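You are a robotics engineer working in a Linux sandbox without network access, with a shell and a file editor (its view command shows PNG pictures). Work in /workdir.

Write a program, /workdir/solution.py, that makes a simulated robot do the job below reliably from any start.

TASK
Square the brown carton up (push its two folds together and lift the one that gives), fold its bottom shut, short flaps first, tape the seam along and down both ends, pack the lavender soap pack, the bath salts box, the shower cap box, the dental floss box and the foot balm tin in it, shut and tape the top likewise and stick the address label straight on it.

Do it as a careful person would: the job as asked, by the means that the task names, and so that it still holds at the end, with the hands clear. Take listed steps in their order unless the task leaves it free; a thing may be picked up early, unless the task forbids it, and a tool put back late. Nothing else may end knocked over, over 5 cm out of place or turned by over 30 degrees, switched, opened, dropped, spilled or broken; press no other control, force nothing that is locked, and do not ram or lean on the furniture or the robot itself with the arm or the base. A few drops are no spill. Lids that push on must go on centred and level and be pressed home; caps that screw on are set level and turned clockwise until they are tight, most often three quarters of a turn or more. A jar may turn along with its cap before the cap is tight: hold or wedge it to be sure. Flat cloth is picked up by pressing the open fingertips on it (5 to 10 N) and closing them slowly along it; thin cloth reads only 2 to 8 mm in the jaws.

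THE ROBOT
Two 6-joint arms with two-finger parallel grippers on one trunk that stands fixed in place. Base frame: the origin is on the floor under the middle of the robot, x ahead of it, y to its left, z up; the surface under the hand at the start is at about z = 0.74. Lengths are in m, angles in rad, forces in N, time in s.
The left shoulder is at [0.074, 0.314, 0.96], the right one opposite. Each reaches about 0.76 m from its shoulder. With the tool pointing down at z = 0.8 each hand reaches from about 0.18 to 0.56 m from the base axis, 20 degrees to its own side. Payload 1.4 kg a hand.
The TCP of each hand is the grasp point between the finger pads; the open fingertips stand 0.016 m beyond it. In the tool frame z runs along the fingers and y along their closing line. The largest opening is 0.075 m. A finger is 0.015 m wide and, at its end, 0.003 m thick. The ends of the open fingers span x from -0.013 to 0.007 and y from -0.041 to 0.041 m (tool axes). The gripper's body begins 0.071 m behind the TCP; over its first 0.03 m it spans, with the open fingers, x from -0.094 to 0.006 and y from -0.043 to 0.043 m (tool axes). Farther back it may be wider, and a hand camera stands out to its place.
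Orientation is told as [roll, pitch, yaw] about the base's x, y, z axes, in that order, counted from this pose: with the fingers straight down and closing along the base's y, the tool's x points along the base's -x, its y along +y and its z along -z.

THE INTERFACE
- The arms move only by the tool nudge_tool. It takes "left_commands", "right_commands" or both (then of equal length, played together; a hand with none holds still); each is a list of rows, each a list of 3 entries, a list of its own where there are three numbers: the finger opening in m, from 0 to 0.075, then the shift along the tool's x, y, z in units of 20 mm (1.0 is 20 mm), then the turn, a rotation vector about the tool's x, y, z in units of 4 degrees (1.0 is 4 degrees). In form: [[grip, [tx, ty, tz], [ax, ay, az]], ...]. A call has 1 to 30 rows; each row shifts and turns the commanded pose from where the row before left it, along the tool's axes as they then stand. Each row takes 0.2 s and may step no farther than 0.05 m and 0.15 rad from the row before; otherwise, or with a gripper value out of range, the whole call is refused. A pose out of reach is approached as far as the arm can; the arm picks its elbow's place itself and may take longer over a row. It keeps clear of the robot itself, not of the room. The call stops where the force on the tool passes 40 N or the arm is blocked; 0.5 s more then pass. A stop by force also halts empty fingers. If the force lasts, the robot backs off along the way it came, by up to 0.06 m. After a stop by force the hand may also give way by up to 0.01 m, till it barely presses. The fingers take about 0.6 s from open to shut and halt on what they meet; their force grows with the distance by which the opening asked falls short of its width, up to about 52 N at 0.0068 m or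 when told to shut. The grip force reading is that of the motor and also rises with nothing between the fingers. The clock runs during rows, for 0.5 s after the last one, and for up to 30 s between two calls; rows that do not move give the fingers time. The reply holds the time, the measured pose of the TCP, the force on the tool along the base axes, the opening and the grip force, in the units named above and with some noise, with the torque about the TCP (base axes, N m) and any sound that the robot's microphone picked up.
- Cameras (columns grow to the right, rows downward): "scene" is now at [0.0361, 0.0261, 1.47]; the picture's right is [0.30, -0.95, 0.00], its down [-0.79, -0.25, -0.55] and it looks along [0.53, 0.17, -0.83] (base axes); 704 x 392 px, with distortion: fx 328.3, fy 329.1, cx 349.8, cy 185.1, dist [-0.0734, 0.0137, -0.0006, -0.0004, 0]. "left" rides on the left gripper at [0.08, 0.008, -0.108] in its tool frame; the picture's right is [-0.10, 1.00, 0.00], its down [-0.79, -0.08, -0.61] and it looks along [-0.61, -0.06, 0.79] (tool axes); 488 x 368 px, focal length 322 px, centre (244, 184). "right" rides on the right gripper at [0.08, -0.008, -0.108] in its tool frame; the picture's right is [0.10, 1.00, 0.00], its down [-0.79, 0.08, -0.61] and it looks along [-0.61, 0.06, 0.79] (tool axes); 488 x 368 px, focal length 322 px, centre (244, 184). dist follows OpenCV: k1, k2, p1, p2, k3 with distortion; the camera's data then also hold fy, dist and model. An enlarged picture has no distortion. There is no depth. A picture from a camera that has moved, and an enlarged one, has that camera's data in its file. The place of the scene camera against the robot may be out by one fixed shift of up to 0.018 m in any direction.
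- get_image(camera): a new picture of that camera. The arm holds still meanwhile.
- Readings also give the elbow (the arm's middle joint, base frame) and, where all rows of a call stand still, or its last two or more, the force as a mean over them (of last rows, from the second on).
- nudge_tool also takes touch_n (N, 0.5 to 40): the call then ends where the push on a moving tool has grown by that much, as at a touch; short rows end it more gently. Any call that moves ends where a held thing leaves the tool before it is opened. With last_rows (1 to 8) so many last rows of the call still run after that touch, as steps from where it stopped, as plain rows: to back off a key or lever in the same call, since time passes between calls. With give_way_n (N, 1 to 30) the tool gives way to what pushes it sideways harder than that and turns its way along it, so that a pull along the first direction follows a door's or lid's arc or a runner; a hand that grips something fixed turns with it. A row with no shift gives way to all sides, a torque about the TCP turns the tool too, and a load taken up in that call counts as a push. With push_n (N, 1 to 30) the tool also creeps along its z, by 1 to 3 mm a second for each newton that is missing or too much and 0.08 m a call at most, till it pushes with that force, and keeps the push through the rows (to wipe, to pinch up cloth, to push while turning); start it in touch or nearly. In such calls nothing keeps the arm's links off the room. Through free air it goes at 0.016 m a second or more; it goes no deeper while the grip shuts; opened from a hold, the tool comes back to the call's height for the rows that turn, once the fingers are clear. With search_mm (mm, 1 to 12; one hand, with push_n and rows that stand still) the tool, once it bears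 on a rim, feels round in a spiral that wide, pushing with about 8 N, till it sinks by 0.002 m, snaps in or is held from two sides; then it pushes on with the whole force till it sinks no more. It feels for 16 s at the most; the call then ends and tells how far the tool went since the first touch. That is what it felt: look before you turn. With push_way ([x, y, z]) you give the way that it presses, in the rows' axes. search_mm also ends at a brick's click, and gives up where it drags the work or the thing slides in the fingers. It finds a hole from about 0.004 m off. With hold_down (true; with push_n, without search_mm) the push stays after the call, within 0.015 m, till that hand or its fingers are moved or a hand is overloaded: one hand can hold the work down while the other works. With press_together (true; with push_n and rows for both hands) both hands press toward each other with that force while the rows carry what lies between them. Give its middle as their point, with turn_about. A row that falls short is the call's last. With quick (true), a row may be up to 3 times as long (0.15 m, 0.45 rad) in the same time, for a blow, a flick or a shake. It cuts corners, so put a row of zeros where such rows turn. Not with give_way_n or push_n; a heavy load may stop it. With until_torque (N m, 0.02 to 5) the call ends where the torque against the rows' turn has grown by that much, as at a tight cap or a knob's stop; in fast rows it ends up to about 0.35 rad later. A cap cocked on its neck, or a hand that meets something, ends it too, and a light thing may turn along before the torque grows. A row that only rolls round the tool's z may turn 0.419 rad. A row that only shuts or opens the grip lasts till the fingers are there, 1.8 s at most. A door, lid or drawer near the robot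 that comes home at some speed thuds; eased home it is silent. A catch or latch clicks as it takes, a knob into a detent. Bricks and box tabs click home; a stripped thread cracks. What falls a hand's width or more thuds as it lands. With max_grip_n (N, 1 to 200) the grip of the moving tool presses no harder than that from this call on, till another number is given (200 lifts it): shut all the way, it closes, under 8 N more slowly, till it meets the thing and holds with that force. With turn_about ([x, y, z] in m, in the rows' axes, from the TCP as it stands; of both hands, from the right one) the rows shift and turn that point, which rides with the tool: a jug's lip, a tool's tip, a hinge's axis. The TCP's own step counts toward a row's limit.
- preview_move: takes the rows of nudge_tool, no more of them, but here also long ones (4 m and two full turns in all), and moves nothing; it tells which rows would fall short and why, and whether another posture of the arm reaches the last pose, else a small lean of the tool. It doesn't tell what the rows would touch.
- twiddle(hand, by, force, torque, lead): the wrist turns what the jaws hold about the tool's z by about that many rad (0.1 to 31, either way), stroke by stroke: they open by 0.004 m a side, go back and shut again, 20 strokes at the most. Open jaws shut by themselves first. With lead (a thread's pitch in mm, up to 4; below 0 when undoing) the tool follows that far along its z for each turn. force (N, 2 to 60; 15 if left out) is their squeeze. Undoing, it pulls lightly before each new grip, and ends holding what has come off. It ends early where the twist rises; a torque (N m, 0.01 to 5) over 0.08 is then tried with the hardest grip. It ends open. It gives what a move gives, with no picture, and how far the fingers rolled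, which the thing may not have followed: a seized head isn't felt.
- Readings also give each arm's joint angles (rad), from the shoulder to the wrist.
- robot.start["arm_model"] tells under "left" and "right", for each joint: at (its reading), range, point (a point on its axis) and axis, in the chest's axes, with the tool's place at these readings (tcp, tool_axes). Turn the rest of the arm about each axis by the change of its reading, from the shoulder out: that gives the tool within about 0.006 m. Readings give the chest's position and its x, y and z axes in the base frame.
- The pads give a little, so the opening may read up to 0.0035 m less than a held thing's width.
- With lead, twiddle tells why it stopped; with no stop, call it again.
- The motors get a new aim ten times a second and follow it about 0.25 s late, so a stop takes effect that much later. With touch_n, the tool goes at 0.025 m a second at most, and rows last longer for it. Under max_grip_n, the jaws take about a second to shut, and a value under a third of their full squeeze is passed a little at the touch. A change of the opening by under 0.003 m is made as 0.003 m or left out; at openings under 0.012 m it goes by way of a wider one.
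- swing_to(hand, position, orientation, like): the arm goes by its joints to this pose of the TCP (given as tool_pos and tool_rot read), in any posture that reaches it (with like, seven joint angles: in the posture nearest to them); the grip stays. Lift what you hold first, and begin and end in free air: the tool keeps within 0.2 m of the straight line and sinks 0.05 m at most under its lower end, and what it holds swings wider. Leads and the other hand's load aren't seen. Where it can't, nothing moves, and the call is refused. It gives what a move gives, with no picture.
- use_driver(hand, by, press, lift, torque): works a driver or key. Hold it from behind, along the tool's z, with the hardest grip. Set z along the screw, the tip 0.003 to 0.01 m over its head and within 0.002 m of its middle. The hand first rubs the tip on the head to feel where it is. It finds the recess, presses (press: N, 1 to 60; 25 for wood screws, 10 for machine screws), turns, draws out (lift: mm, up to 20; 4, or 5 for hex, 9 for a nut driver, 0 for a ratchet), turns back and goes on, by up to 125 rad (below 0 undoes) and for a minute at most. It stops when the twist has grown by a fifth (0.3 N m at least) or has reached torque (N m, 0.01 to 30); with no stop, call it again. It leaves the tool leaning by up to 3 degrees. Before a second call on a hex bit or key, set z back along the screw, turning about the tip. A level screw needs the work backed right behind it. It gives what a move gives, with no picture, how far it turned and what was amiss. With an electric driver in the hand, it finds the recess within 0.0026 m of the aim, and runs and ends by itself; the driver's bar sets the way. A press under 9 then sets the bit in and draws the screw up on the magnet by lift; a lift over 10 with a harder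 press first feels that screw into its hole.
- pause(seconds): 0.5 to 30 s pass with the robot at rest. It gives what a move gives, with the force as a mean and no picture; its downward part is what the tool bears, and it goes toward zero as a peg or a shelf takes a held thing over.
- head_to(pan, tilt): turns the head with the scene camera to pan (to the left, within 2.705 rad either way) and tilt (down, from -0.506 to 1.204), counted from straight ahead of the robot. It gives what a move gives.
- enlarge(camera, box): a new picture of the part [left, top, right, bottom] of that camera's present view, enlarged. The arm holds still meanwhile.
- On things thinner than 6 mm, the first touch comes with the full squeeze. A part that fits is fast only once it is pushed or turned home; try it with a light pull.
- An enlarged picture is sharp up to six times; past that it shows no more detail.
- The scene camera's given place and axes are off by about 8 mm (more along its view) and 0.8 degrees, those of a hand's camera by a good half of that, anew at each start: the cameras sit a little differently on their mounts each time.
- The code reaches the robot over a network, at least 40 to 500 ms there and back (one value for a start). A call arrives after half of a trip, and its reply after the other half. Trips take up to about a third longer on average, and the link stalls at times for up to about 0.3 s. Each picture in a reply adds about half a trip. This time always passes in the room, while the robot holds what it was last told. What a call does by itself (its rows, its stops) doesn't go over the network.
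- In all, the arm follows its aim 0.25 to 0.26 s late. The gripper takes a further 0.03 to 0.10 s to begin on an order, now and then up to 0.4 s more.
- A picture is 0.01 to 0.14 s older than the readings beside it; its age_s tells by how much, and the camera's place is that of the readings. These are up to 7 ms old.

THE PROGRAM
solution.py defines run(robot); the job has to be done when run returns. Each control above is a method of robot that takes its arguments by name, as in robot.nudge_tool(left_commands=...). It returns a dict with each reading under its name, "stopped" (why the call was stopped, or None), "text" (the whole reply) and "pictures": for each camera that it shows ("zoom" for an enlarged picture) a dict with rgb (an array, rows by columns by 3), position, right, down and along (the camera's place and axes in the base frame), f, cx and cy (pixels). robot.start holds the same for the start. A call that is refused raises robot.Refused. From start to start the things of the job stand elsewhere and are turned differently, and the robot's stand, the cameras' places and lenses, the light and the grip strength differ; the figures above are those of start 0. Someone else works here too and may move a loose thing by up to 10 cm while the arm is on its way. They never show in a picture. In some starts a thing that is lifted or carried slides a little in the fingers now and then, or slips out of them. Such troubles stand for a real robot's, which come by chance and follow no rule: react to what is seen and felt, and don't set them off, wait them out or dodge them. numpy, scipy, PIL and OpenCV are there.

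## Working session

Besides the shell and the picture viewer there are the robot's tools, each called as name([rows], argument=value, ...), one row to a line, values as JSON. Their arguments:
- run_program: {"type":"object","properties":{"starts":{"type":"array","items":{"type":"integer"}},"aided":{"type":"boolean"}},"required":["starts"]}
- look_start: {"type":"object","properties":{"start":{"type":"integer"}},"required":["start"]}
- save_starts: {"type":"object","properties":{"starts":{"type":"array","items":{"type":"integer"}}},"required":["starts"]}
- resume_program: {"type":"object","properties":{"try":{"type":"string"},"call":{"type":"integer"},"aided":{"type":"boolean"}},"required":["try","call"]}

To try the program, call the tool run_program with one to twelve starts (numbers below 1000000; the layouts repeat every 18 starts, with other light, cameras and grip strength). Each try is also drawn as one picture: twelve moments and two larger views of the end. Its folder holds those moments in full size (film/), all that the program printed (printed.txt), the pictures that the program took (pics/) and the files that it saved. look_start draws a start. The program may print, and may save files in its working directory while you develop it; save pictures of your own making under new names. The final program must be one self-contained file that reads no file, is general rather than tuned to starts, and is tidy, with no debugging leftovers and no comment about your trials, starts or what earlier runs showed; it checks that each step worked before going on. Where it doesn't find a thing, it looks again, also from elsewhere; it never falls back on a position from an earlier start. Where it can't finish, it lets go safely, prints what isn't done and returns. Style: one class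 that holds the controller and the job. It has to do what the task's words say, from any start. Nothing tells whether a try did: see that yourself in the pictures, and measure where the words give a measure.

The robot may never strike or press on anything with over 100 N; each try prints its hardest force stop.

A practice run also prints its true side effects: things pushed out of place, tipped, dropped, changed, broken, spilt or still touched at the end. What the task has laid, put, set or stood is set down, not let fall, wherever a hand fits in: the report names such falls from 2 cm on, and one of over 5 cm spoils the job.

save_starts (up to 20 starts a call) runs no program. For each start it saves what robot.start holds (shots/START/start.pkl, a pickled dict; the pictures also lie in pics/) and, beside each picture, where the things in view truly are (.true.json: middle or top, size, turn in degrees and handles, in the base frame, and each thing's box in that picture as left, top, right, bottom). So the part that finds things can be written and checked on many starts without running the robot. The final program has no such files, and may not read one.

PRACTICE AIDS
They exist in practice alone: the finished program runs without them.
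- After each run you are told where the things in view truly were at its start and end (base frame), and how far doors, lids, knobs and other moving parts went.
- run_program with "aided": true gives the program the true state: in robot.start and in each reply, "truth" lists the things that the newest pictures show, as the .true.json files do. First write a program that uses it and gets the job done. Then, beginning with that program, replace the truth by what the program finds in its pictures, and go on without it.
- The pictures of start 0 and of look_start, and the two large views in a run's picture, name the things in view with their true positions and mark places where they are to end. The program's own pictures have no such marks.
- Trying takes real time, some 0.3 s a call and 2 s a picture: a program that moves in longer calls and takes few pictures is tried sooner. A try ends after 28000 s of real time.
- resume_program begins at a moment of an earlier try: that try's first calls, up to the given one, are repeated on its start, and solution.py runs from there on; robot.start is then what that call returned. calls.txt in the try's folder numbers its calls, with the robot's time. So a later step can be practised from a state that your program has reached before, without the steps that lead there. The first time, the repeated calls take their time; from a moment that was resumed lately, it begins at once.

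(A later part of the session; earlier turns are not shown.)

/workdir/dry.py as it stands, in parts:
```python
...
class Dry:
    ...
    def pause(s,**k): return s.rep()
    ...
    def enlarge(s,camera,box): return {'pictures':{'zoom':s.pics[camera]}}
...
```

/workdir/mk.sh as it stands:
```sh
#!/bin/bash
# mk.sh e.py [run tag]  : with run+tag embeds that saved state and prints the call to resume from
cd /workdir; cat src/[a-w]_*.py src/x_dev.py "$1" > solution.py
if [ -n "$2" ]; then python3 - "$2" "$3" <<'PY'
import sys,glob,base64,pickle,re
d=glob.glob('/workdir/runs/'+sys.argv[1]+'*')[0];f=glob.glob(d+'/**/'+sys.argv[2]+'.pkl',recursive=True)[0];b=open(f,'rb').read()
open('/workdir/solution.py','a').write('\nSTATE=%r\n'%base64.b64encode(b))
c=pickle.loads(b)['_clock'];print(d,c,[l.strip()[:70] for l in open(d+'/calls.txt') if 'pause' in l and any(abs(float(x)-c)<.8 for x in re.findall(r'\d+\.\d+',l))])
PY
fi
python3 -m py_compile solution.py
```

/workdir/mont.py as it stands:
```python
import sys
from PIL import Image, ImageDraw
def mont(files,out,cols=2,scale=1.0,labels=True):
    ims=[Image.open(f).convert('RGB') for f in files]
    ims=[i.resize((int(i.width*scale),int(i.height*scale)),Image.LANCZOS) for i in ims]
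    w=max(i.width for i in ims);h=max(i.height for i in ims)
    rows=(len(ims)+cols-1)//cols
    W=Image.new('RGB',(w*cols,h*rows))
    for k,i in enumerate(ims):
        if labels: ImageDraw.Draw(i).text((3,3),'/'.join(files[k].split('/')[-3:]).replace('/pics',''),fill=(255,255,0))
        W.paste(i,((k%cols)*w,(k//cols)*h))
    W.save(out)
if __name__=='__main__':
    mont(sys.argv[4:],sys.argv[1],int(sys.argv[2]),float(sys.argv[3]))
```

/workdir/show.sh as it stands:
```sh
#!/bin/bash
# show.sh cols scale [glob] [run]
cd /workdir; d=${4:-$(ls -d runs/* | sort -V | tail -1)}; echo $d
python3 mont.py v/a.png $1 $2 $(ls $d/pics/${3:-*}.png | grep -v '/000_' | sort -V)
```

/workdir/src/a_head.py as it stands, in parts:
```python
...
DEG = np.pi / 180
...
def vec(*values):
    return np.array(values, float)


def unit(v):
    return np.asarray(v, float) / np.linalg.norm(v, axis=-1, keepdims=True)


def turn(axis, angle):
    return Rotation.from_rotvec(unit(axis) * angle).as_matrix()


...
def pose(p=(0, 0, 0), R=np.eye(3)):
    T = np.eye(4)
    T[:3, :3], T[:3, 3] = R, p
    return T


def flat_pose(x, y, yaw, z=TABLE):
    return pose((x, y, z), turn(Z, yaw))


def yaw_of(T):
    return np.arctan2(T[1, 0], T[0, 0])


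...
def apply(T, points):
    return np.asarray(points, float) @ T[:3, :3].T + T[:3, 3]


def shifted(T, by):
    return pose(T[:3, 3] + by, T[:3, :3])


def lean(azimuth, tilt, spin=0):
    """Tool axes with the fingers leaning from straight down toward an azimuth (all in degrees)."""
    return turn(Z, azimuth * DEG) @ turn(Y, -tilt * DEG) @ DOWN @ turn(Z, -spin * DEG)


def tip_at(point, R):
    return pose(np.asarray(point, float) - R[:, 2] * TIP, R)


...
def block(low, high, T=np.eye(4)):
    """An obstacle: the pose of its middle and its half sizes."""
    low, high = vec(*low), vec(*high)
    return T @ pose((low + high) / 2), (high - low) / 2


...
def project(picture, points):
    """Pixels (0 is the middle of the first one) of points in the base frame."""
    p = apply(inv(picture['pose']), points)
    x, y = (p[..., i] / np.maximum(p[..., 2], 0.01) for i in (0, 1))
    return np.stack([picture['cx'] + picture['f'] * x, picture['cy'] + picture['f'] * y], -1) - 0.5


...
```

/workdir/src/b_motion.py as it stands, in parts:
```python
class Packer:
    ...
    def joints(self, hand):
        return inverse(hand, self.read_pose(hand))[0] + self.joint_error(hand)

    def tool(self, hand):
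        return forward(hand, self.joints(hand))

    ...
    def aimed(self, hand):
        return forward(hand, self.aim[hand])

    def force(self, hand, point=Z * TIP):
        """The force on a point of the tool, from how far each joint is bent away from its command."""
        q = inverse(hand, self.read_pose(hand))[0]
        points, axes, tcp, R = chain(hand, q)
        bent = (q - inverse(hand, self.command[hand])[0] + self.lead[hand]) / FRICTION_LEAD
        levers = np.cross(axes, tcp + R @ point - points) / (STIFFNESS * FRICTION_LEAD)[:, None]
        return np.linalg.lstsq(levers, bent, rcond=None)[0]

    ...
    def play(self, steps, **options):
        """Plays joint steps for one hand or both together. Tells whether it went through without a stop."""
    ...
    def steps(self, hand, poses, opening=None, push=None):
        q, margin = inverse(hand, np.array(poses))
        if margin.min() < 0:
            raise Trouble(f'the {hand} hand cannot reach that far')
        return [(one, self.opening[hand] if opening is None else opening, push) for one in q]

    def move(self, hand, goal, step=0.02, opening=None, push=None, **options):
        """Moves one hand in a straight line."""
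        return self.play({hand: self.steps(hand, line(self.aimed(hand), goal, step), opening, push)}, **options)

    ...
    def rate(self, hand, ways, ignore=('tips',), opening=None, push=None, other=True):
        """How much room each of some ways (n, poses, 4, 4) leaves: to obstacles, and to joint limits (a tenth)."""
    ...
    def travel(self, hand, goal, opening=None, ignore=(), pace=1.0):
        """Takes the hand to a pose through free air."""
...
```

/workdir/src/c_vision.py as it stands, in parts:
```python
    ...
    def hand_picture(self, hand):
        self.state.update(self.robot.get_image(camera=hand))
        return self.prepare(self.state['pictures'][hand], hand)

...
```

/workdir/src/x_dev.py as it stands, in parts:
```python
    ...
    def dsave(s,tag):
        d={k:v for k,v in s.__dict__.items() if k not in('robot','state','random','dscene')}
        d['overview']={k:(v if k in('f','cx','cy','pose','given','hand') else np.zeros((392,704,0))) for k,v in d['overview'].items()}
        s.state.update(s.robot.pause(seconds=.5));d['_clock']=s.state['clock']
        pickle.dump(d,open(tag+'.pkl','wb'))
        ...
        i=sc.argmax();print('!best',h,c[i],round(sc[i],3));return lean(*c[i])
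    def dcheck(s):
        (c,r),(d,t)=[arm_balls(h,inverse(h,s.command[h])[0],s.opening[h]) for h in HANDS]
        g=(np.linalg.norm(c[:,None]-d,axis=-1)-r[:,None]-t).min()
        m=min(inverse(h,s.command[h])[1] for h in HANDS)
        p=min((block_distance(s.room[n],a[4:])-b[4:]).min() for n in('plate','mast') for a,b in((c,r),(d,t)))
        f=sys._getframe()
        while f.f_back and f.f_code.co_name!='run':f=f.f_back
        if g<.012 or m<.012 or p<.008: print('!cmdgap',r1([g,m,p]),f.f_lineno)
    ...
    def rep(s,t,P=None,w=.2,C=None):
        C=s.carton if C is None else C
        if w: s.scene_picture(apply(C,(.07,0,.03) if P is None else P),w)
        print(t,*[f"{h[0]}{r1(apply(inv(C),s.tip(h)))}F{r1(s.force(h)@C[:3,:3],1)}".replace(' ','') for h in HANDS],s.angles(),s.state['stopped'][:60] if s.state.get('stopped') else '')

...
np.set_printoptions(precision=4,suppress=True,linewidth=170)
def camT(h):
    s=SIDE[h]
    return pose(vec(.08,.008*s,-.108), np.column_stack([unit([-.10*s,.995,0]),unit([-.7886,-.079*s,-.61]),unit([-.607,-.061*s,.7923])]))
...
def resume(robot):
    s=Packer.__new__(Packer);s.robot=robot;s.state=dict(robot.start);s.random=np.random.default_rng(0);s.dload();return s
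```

resume_program(try="021_start1", call=33, aided=true)

```text
start 1: the program ran to its end; ended at 132 s after 26 calls; force stops 0; side effects: pc carton front bottom is still touched; pc carton back bottom is still touched; picture: runs/037_start1/film.png
truly, at the start (base frame, m): brown carton middle [0.517, -0.131, 0.742], turned -85.0 degrees; lavender soap pack middle [0.289, 0.158, 0.754], turned -56.0 degrees; brown carton inside top [0.473, -0.135, 0.818], turned -85.0 degrees; bath salts box middle [0.363, 0.059, 0.759], turned -101.0 degrees; shower cap box middle [0.474, 0.295, 0.751], turned 76.0 degrees; dental floss box middle [0.406, 0.175, 0.75], turned 119.0 degrees; foot balm tin middle [0.486, 0.14, 0.752], turned 167.0 degrees; address label middle [0.692, -0.28, 0.815], turned -90.0 degrees; brown carton left bottom flap middle [0.429, -0.103, 0.748], turned to 0.0 degrees (shut 90.0, open 0.0); brown carton right bottom flap middle [0.448, -0.323, 0.744], turned to -0.0 degrees (shut 90.0, open 0.0); brown carton front bottom flap middle [0.428, -0.139, 0.742], turned to 0.0 degrees (shut 90.0, open 0.0); brown carton back bottom flap middle [0.441, -0.288, 0.751], turned to 0.0 degrees (shut 90.0, open 0.0); brown carton left wall middle [0.514, -0.096, 0.748], turned to 2.0 degrees (shut 90.0, open 0.0); blue tape gun middle [0.556, -0.496, 0.769], turned 14.0 degrees; brown carton left top flap middle [0.599, -0.089, 0.748], turned to 0.0 degrees (shut 90.0, open 0.0); brown carton back wall middle [0.53, -0.281, 0.751], turned to 178.0 degrees (shut 90.0, open 0.0)
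truly, at the end (base frame, m): brown carton middle [0.52, -0.132, 0.742], turned -87.0 degrees; lavender soap pack middle [0.289, 0.158, 0.754], turned -56.0 degrees; brown carton inside top [0.475, -0.135, 0.819], turned -87.0 degrees; bath salts box middle [0.363, 0.059, 0.759], turned -101.0 degrees; shower cap box middle [0.474, 0.295, 0.751], turned 76.0 degrees; dental floss box middle [0.406, 0.175, 0.75], turned 119.0 degrees; foot balm tin middle [0.486, 0.14, 0.752], turned 167.0 degrees; address label middle [0.692, -0.28, 0.815], turned -90.0 degrees; brown carton front bottom flap middle [0.431, -0.137, 0.742], turned to -0.0 degrees (shut 90.0, open 0.0); brown carton back bottom flap middle [0.444, -0.286, 0.77], turned to -28.3 degrees (shut 90.0, open 0.0); brown carton left bottom flap middle [0.433, -0.102, 0.749], turned to 0.0 degrees (shut 90.0, open 0.0); brown carton right bottom flap middle [0.445, -0.322, 0.745], turned to 0.2 degrees (shut 90.0, open 0.0); brown carton back wall middle [0.528, -0.282, 0.752], turned to 177.8 degrees (shut 90.0, open 0.0); brown carton left wall middle [0.518, -0.097, 0.749], turned to 2.2 degrees (shut 90.0, open 0.0); brown carton back top flap middle [0.617, -0.277, 0.752], turned to 0.0 degrees (shut 90.0, open 0.0); blue tape gun middle [0.564, -0.465, 0.769], turned 2.0 degrees
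truly, parts that move: brown carton left bottom flap turns from 90 (shut) to 0 (open) degrees: 0 at the start, 0 to 0 on the way, 0 at the end; brown carton right bottom flap turns from 90 (shut) to 0 (open) degrees: -0 at the start, -0 to 0.2 on the way, 0.2 at the end; brown carton front bottom flap turns from 90 (shut) to 0 (open) degrees: 0 at the start, -0.1 to 0.2 on the way, -0 at the end; brown carton back bottom flap turns from 90 (shut) to 0 (open) degrees: 0 at the start, -29.3 to 0.2 on the way, -28.3 at the end; brown carton left wall turns from 90 (shut) to 0 (open) degrees: 2 at the start, 2 to 2.2 on the way, 2.2 at the end; brown carton left top flap turns from 90 (shut) to 0 (open) degrees: 0 at the start, 0 to 0 on the way, 0 at the end; brown carton back wall turns from 90 (shut) to 0 (open) degrees: 178 at the start, 177.8 to 178 on the way, 177.8 at the end; brown carton front top flap turns from 90 (shut) to 0 (open) degrees: 0 at the start, 0 to 0 on the way, -0 at the end
!cmdgap [11, 278, 45] 744
!cmdgap [11, 180, 45] 749
roll l[65,-152,44]F[0,-1,0] r[203,-91,24]F[0,3,19] BBF=-29.2 LW=2 
in l[67,-94,12]F[-1,-2,1] r[203,-91,24]F[0,3,19] BBF=-29.3 LW=2 
pin l[64,-97,-7]F[0,-1,23] r[203,-91,24]F[0,3,19] BBF=-29.2 C[520,-132,746]y-87t2 LW=2 
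off l[64,-97,-9]F[0,-1,23] r[202,-90,58]F[0,1,-2] BBF=-28.7 C[520,-132,742]y-87t0 LW=2 
! (70, 45, -90) 0.03019978867737772
hov l[64,-97,-9]F[0,-1,23] r[278,-38,25]F[2,-1,5] BBF=-28.5 C[520,-132,742]y-87t0 LW=2.1 
fold l[64,-97,-9]F[0,-1,23] r[263,-30,21]F[3,1,5] BBF=-28.4 C[520,-132,742]y-87t0 LW=2.2 
3 l[64,-97,-9]F[0,-1,23] r[241,-34,26]F[3,1,3] BBF=-28.4 C[520,-132,742]y-87t0 LW=2.2 
6 l[64,-97,-9]F[0,-1,23] r[234,-41,28]F[1,1,2] BBF=-28.4 C[520,-132,742]y-87t0 LW=2.2 
12 l[64,-97,-9]F[0,-1,23] r[225,-49,33]F[0,0,1] BBF=-28.4 C[520,-132,742]y-87t0 LW=2.2 
20 l[64,-97,-9]F[0,-1,23] r[219,-48,52]F[0,0,1] BBF=-28.3 C[520,-132,742]y-87t0 LW=2.2 
30 l[64,-97,-9]F[0,-1,23] r[211,-49,73]F[0,0,1] BBF=-28.3 C[520,-132,742]y-87t0 LW=2.2 
45 l[64,-97,-9]F[0,-1,23] r[190,-48,100]F[0,0,0] BBF=-28.3 C[520,-132,742]y-87t0 LW=2.2
```

```bash
cd /workdir
python3 - <<'E'
f='/workdir/src/x_dev.py';s=open(f).read()
s=s.replace("    def dcheck(s):","""    def dthings(s,run):
        for n,(c,sz,y) in THINGS[run].items():
            T=flat_pose(c[0],c[1],y*DEG);s.room[n]=block((-sz[0]/2,-sz[1]/2,0),(sz[0]/2,sz[1]/2,sz[2]),T)
    def dcheck(s):""")
s=s.replace("def camT(h):","""_G,_F=(.307,.125,.058),(.15,.125,.078)
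THINGS={1:dict(gun=((.556,-.496),_G,14),feeder=((.715,-.28),_F[1::-1]+_F[2:],-90),salts=((.363,.059),(.07,.045,.038),-101)),
 7:dict(gun=((.433,-.408),_G,-7),feeder=((.648,-.197),_F[1::-1]+_F[2:],-69),soap=((.353,.226),(.075,.05,.028),92))}
def camT(h):""")
open(f,'w').write(s)
E
cat > e.py <<'E'
def run(robot):
    s=resume(robot);h='right';s.dthings(1)
    C=flat_pose(*s.carton[:2,3]+vec(.003,-.001),yaw_of(s.carton)-2*DEG);P=lambda *a:apply(C,a);u,v=C[:3,0],C[:3,1];az=yaw_of(C)/DEG+90
    def G(al,along,below=0,th=2,uu=.225):
        H=P(uu+.15*(np.cos(th*DEG)-1),-.0503,.0053+.15*np.sin(th*DEG));R=lean(az,90-al,90);n=-Z*np.cos(al*DEG)-v*np.sin(al*DEG)
        return tip_at(H-R[:,2]*along+n*below,R)
    s.move(h,shifted(s.aimed(h),Z*.03));s.travel(h,G(50,.10,.012),opening=.05)
    s.move(h,G(50,.05,.012),step=.005);s.rep('at',C=C,w=0)
    s.move(h,G(50,.05,0),step=.002,opening=.0,max_grip_n=25);s.rep('grip',C=C,w=0)
    s.play({h:s.steps(h,[G(a,.05) for a in(55,60,65,70)])});s.rep('70',C=C,w=0)
    s.move(h,s.aimed(h),opening=.03);s.move(h,G(70,.025),step=.005);s.move(h,s.aimed(h),opening=0,max_grip_n=200);s.rep('regrip',C=C)
    t0=2
    for th in (8,20,40,60,90):
        s.play({h:s.steps(h,[G(70,.025,0,t) for t in np.linspace(t0,th,6)[1:]])});t0=th
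        s.rep(th,C=C,w=.2 if th in(40,90) else 0);print(np.round(s.force(h)@C[:3,:3],1))
    s.dsave('open')
E
./mk.sh e.py 037 pin && python3 dry.py 1 | tail -5 | cut -c1-300
```

```text
/workdir/runs/037_start1 107.8 ['48 107.8 s pause']
dry ok 13 calls []
```

resume_program(try="037_start1", call=48, aided=true)

```text
start 1: the program ran to its end; ended at 136 s after 17 calls; force stops 0; side effects: pc carton back bottom is still touched; pc carton front bottom is still touched; picture: runs/038_start1/film.png
truly, at the start (base frame, m): brown carton middle [0.517, -0.131, 0.742], turned -85.0 degrees; lavender soap pack middle [0.289, 0.158, 0.754], turned -56.0 degrees; brown carton inside top [0.473, -0.135, 0.818], turned -85.0 degrees; bath salts box middle [0.363, 0.059, 0.759], turned -101.0 degrees; shower cap box middle [0.474, 0.295, 0.751], turned 76.0 degrees; dental floss box middle [0.406, 0.175, 0.75], turned 119.0 degrees; foot balm tin middle [0.486, 0.14, 0.752], turned 167.0 degrees; address label middle [0.692, -0.28, 0.815], turned -90.0 degrees; brown carton left bottom flap middle [0.429, -0.103, 0.748], turned to 0.0 degrees (shut 90.0, open 0.0); brown carton right bottom flap middle [0.448, -0.323, 0.744], turned to -0.0 degrees (shut 90.0, open 0.0); brown carton front bottom flap middle [0.428, -0.139, 0.742], turned to 0.0 degrees (shut 90.0, open 0.0); brown carton back bottom flap middle [0.441, -0.288, 0.751], turned to 0.0 degrees (shut 90.0, open 0.0); brown carton left wall middle [0.514, -0.096, 0.748], turned to 2.0 degrees (shut 90.0, open 0.0); blue tape gun middle [0.556, -0.496, 0.769], turned 14.0 degrees; brown carton left top flap middle [0.599, -0.089, 0.748], turned to 0.0 degrees (shut 90.0,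 open 0.0); brown carton back wall middle [0.53, -0.281, 0.751], turned to 178.0 degrees (shut 90.0, open 0.0)
truly, at the end (base frame, m): brown carton middle [0.535, -0.117, 0.742], turned -90.0 degrees; lavender soap pack middle [0.289, 0.158, 0.754], turned -56.0 degrees; brown carton inside top [0.49, -0.117, 0.819], turned -90.0 degrees; shower cap box middle [0.474, 0.295, 0.751], turned 76.0 degrees; dental floss box middle [0.406, 0.175, 0.75], turned 119.0 degrees; foot balm tin middle [0.486, 0.14, 0.752], turned 167.0 degrees; address label middle [0.698, -0.235, 0.815], turned -113.0 degrees; brown carton front bottom flap middle [0.446, -0.117, 0.742], turned to 0.3 degrees (shut 90.0, open 0.0); brown carton back bottom flap middle [0.468, -0.162, 0.924], turned to -67.3 degrees (shut 90.0, open 0.0); brown carton right bottom flap middle [0.449, -0.251, 0.814], turned to 0.2 degrees (shut 90.0, open 0.0); brown carton back wall middle [0.534, -0.162, 0.889], turned to 107.5 degrees (shut 90.0, open 0.0); brown carton right wall middle [0.534, -0.252, 0.815], turned to 72.5 degrees (shut 90.0, open 0.0); brown carton left bottom flap middle [0.449, -0.028, 0.816], turned to -0.0 degrees (shut 90.0, open 0.0); brown carton left wall middle [0.534, -0.028, 0.816], turned to 72.5 degrees (shut 90.0, open 0.0); brown carton back top flap middle [0.623, -0.162, 0.889], turned to -0.3 degrees (shut 90.0, open 0.0); brown carton front top flap middle [0.624, -0.117, 0.743], turned to 0.0 degrees (shut 90.0, open 0.0)
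truly, parts that move: brown carton left bottom flap turns from 90 (shut) to 0 (open) degrees: 0 at the start, 0 to 0 on the way, -0 at the end; brown carton right bottom flap turns from 90 (shut) to 0 (open) degrees: -0 at the start, -0 to 0.2 on the way, 0.2 at the end; brown carton front bottom flap turns from 90 (shut) to 0 (open) degrees: 0 at the start, -0.1 to 0.4 on the way, 0.3 at the end; brown carton back bottom flap turns from 90 (shut) to 0 (open) degrees: 0 at the start, -69.2 to 0.2 on the way, -67.3 at the end; brown carton left wall turns from 90 (shut) to 0 (open) degrees: 2 at the start, 2 to 72.5 on the way, 72.5 at the end; brown carton left top flap turns from 90 (shut) to 0 (open) degrees: 0 at the start, 0 to 0 on the way, 0 at the end; brown carton back wall turns from 90 (shut) to 0 (open) degrees: 178 at the start, 107.5 to 178 on the way, 107.5 at the end; brown carton front top flap turns from 90 (shut) to 0 (open) degrees: 0 at the start, 0 to 0 on the way, 0 at the end
at l[57,-88,-9]F[0,1,24] r[221,-90,53]F[-4,-8,9] BBF=-24 LW=4.3 
grip l[57,-87,-9]F[0,1,24] r[220,-103,41]F[-4,-10,10] BBF=-24 LW=4.2 
70 l[57,-86,-9]F[0,1,23] r[220,-91,53]F[-2,-4,4] BBF=-41.4 LW=2 
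regrip l[57,-86,-8]F[0,2,23] r[231,-57,52]F[-2,-7,13] BBF=-68.8 BTF=-1.1 C[534,-123,745]y-88t2 LW=2 
8 l[57,-86,-8]F[0,1,23] r[232,-58,54]F[1,-2,4] BBF=-68.5 BTF=-0.9 C[534,-123,745]y-88t1 LW=2 
[ 0.9 -1.9  3.9]
20 l[57,-87,-9]F[0,1,23] r[227,-58,79]F[3,2,-2] BBF=-68.5 C[534,-123,742]y-88t0 LW=10.1 
[ 2.8  1.6 -2.2]
40 l[57,-87,-9]F[0,1,23] r[211,-57,122]F[5,5,-9] BBF=-68.4 BTF=3.6 C[534,-123,742]y-88t0 LW=27.4 RW=27.4 
[ 5.3  5.2 -9.2]
60 l[53,-87,-8]F[-1,1,23] r[186,-58,152]F[9,5,-9] BBF=-69.2 BTF=6.7 C[535,-120,742]y-89t0 LW=41.1 RW=41.1 
[ 8.9  4.8 -8.5]
90 l[49,-87,-9]F[-1,1,23] r[116,-62,194]F[7,-1,5] BBF=-67.3 C[535,-117,742]y-90t0 LW=72.4 RW=72.4 
[ 6.8 -1.4  4.8]
```

```bash
cd /workdir && ./show.sh 3 0.6 '*zoom*' runs/038_start1
```

```text
runs/038_start1
```

View /workdir/v/a.png

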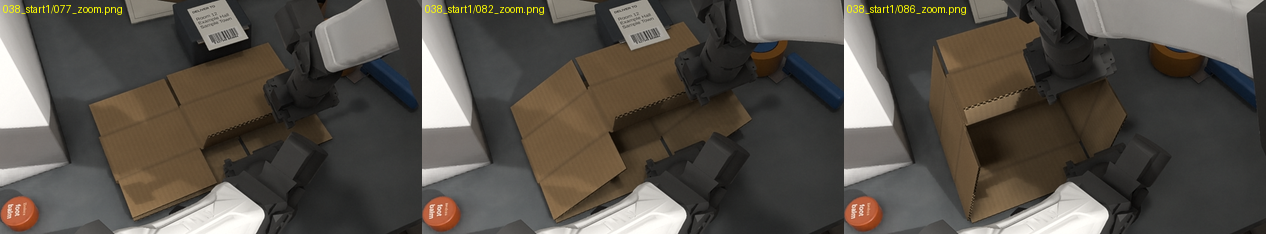

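```bash
cd /workdir
cat > e.py <<'E'
def run(robot):
    s=resume(robot);h='right'
    C=flat_pose(*s.carton[:2,3]+vec(.017,.012),yaw_of(s.carton)-5*DEG);P=lambda *a:apply(C,a);u,v=C[:3,0],C[:3,1]
    T0=s.tool(h);s.aim[h]=s.joints(h)
    G=lambda th:shifted(T0,.15*(u*(np.cos(th*DEG)-np.cos(72.4*DEG))+Z*(np.sin(th*DEG)-np.sin(72.4*DEG))))
    t0=72.4
    for th,f in ((90,5),(110,5),(130,5),(110,2),(95,0),(80,0)):
        tg=lambda t:(-u*np.sin(t*DEG)+Z*np.cos(t*DEG))*f
        s.play({h:sum([s.steps(h,[G(t)],push=tg(t)) for t in np.linspace(t0,th,5)[1:]],[])});t0=th
        s.rep(th,C=C,w=.2 if th in(130,) else 0);print(np.round(s.force(h)@C[:3,:3],1))
    s.move(h,s.aimed(h),opening=.04);s.rep('open',C=C,w=0);s.move(h,shifted(s.aimed(h),-s.aimed(h)[:3,2]*.05));s.rep('off',C=C)
    robot.pause(seconds=10);s.rep('10s',C=C);s.dsave('sq')
E
./mk.sh e.py 038 open && python3 dry.py 1 | tail -5 | cut -c1-300
```

```text
/workdir/runs/038_start1 136.2 ['65 136.2 s pause']
dry ok 8 calls []
```

resume_program(try="038_start1", call=65, aided=true)

```text
start 1: the program ran to its end; ended at 163 s after 13 calls; force stops 0; side effects: pc carton front bottom is still touched; picture: runs/039_start1/film.png
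truly, at the start (base frame, m): brown carton middle [0.517, -0.131, 0.742], turned -85.0 degrees; lavender soap pack middle [0.289, 0.158, 0.754], turned -56.0 degrees; brown carton inside top [0.473, -0.135, 0.818], turned -85.0 degrees; bath salts box middle [0.363, 0.059, 0.759], turned -101.0 degrees; shower cap box middle [0.474, 0.295, 0.751], turned 76.0 degrees; dental floss box middle [0.406, 0.175, 0.75], turned 119.0 degrees; foot balm tin middle [0.486, 0.14, 0.752], turned 167.0 degrees; address label middle [0.692, -0.28, 0.815], turned -90.0 degrees; brown carton left bottom flap middle [0.429, -0.103, 0.748], turned to 0.0 degrees (shut 90.0, open 0.0); brown carton right bottom flap middle [0.448, -0.323, 0.744], turned to -0.0 degrees (shut 90.0, open 0.0); brown carton front bottom flap middle [0.428, -0.139, 0.742], turned to 0.0 degrees (shut 90.0, open 0.0); brown carton back bottom flap middle [0.441, -0.288, 0.751], turned to 0.0 degrees (shut 90.0, open 0.0); brown carton left wall middle [0.514, -0.096, 0.748], turned to 2.0 degrees (shut 90.0, open 0.0); blue tape gun middle [0.556, -0.496, 0.769], turned 14.0 degrees; brown carton left top flap middle [0.599, -0.089, 0.748], turned to 0.0 degrees (shut 90.0, open 0.0); brown carton back wall middle [0.53, -0.281, 0.751], turned to 178.0 degrees (shut 90.0, open 0.0)
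truly, at the end (base frame, m): brown carton middle [0.535, -0.117, 0.743], turned -90.0 degrees; lavender soap pack middle [0.289, 0.158, 0.754], turned -56.0 degrees; brown carton inside top [0.489, -0.117, 0.819], turned -90.0 degrees; shower cap box middle [0.474, 0.295, 0.751], turned 76.0 degrees; dental floss box middle [0.406, 0.175, 0.75], turned 119.0 degrees; foot balm tin middle [0.486, 0.14, 0.752], turned 167.0 degrees; address label middle [0.699, -0.235, 0.824], turned -113.0 degrees; brown carton front bottom flap middle [0.446, -0.117, 0.742], turned to 1.0 degrees (shut 90.0, open 0.0); brown carton right bottom flap middle [0.448, -0.243, 0.816], turned to -1.4 degrees (shut 90.0, open 0.0); brown carton back bottom flap middle [0.451, -0.144, 0.916], turned to -38.5 degrees (shut 90.0, open 0.0); brown carton right wall middle [0.533, -0.243, 0.818], turned to 79.7 degrees (shut 90.0, open 0.0); brown carton back wall middle [0.532, -0.144, 0.894], turned to 100.3 degrees (shut 90.0, open 0.0); brown carton left bottom flap middle [0.448, -0.019, 0.817], turned to -0.0 degrees (shut 90.0, open 0.0); brown carton left wall middle [0.533, -0.019, 0.819], turned to 79.7 degrees (shut 90.0, open 0.0); brown carton front top flap middle [0.623, -0.117, 0.744], turned to 0.0 degrees (shut 90.0, open 0.0); brown carton right top flap middle [0.618, -0.247, 0.819], turned to -6.0 degrees (shut 90.0, open 0.0)
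truly, parts that move: brown carton left bottom flap turns from 90 (shut) to 0 (open) degrees: 0 at the start, 0 to 0 on the way, -0 at the end; brown carton right bottom flap turns from 90 (shut) to 0 (open) degrees: -0 at the start, -10 to 0.2 on the way, -1.4 at the end; brown carton front bottom flap turns from 90 (shut) to 0 (open) degrees: 0 at the start, -0.1 to 1.2 on the way, 1 at the end; brown carton back bottom flap turns from 90 (shut) to 0 (open) degrees: 0 at the start, -69.2 to 0 on the way, -38.5 at the end; brown carton left wall turns from 90 (shut) to 0 (open) degrees: 2 at the start, 2 to 79.8 on the way, 79.7 at the end; brown carton left top flap turns from 90 (shut) to 0 (open) degrees: 0 at the start, 0 to 0 on the way, 0 at the end; brown carton back wall turns from 90 (shut) to 0 (open) degrees: 178 at the start, 68.6 to 178 on the way, 100.3 at the end; brown carton right wall turns from 90 (shut) to 0 (open) degrees: 2 at the start, 2 to 111.4 on the way, 79.7 at the end
90 l[67,-99,-9]F[-1,1,24] r[83,-70,202]F[4,-1,2] BBF=-66.2 C[535,-117,742]y-90t0 RW=91.8 
[ 4.2 -0.6  2.1]
110 l[67,-99,-9]F[-1,1,24] r[33,-70,192]F[4,0,3] BBF=-66.6 C[535,-117,742]y-90t0 RBF=-9.9 RW=111.4 
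[ 4.2 -0.4  2.8]
130 l[67,-99,-9]F[-1,1,23] r[31,-71,191]F[10,-1,7] BBF=-65.8 C[535,-118,742]y-90t0 RBF=-10 RTF=-21.8 RW=111.4 
[10.  -1.2  6.7]
110 l[67,-99,-9]F[-1,1,24] r[41,-70,195]F[3,-2,5] BBF=-66 C[535,-118,742]y-90t0 RBF=-8.3 RTF=-19.2 RW=108.3 
[ 2.5 -1.7  5.4]
95 l[67,-99,-9]F[-1,1,24] r[81,-69,202]F[1,-1,4] BBF=-66.4 C[535,-118,742]y-90t0 RBF=-1.4 RW=92.7 
[ 1.1 -1.2  3.8]
80 l[67,-99,-9]F[-1,1,24] r[120,-72,200]F[1,-2,4] BBF=-68.6 C[535,-117,743]y-90t1 FBF=1.2 LW=78.1 RBF=-1.4 RW=78.1 
[ 1.  -1.7  3.7]
open l[67,-99,-9]F[-1,1,24] r[115,-75,196]F[0,-1,1] BBF=-50.2 C[535,-117,743]y-90t1 FBF=1 LW=79.7 RBF=-1.4 RW=79.7 
off l[67,-99,-9]F[-1,1,24] r[104,-90,244]F[0,-1,1] BBF=-38.5 C[535,-117,743]y-90t1 FBF=1 LW=79.8 RBF=-1.4 RW=79.8 
10s l[67,-99,-9]F[-1,1,24] r[104,-90,244]F[0,-1,1] BBF=-38.5 C[535,-117,743]y-90t1 FBF=1 LW=79.7 RBF=-1.4 RW=79.7
```

```bash
cd /workdir
cat > e.py <<'E'
def run(robot):
    s=resume(robot);h='right';s.dthings(7)
    G=flat_pose(.433,-.408,-7*DEG,.769)
    for k,(p,az,t) in enumerate((((.1,-.03,0),0,0),((.1,-.03,0),-90,40),((.1,-.03,0),90,50),((.0,-.01,0),0,10))):
        way=lean(az-7,t)[:,2];best=None;m=s.mounts[h];ray=m[:3,:3]@unit((0,-.3,1));n=np.cross(ray,way)
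        Ts=[]
        for sp in range(0,360,15):
            R=turn(way,sp*DEG)@turn(n,np.arccos(ray@way));Ts.append([pose(apply(G,p)-way*(.24 if k<3 else .33)-R@m[:3,3],R)])
        r=s.rate(h,Ts,());print('!',r.max())
        if r.max()<.01: continue
        s.travel(h,Ts[r.argmax()][0]);pic=s.hand_picture(h)
        if k<3:
            c=project(pic,apply(G,p));b=np.r_[c-(100,75),c+(100,75)];b-=np.tile(np.minimum(b[:2],0),2)
            robot.enlarge(camera=h,box=[int(x) for x in b])
E
./mk.sh e.py 029 cal && python3 dry.py 7 | tail -5 | cut -c1-300
```

```text
/workdir/runs/029_start7 61.1 ['32 61.1 s pause']
dry ok 4 calls ['! 0.038296782253139', '! 0.03257472555212053', '! -0.005305356944944916', '! 0.049328364089018126']
```

```bash
cd /workdir && ls && cat e.py && wc -l src/*.py && cat show.sh && cat mk.sh
```

```text
__pycache__
an.py
cal.py
cal2.py
dev.py
dry.py
e.py
e2.py
lib.py
mk.sh
mont.py
pics
plot.py
runs
shots
show.sh
solution.py
src
start0
t.py
v
vis.py
def run(robot):
    s=resume(robot);h='right';s.dthings(7)
    G=flat_pose(.433,-.408,-7*DEG,.769)
    for k,(p,az,t) in enumerate((((.1,-.03,0),0,0),((.1,-.03,0),-90,40),((.1,-.03,0),90,50),((.0,-.01,0),0,10))):
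        way=lean(az-7,t)[:,2];best=None;m=s.mounts[h];ray=m[:3,:3]@unit((0,-.3,1));n=np.cross(ray,way)
        Ts=[]
        for sp in range(0,360,15):
            R=turn(way,sp*DEG)@turn(n,np.arccos(ray@way));Ts.append([pose(apply(G,p)-way*(.24 if k<3 else .33)-R@m[:3,3],R)])
        r=s.rate(h,Ts,());print('!',r.max())
        if r.max()<.01: continue
        s.travel(h,Ts[r.argmax()][0]);pic=s.hand_picture(h)
        if k<3:
            c=project(pic,apply(G,p));b=np.r_[c-(100,75),c+(100,75)];b-=np.tile(np.minimum(b[:2],0),2)
            robot.enlarge(camera=h,box=[int(x) for x in b])
  319 src/a_head.py
  206 src/b_motion.py
  142 src/c_vision.py
   71 src/x_dev.py
  738 total
#!/bin/bash
# show.sh cols scale [glob] [run]
cd /workdir; d=${4:-$(ls -d runs/* | sort -V | tail -1)}; echo $d
python3 mont.py v/a.png $1 $2 $(ls $d/pics/${3:-*}.png | grep -v '/000_' | sort -V)
#!/bin/bash
# mk.sh e.py [run tag]  : with run+tag embeds that saved state and prints the call to resume from
cd /workdir; cat src/[a-w]_*.py src/x_dev.py "$1" > solution.py
if [ -n "$2" ]; then python3 - "$2" "$3" <<'PY'
import sys,glob,base64,pickle,re
d=glob.glob('/workdir/runs/'+sys.argv[1]+'*')[0];f=glob.glob(d+'/**/'+sys.argv[2]+'.pkl',recursive=True)[0];b=open(f,'rb').read()
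open('/workdir/solution.py','a').write('\nSTATE=%r\n'%base64.b64encode(b))
c=pickle.loads(b)['_clock'];print(d,c,[l.strip()[:70] for l in open(d+'/calls.txt') if 'pause' in l and any(abs(float(x)-c)<.8 for x in re.findall(r'\d+\.\d+',l))])
PY
fi
python3 -m py_compile solution.py
```

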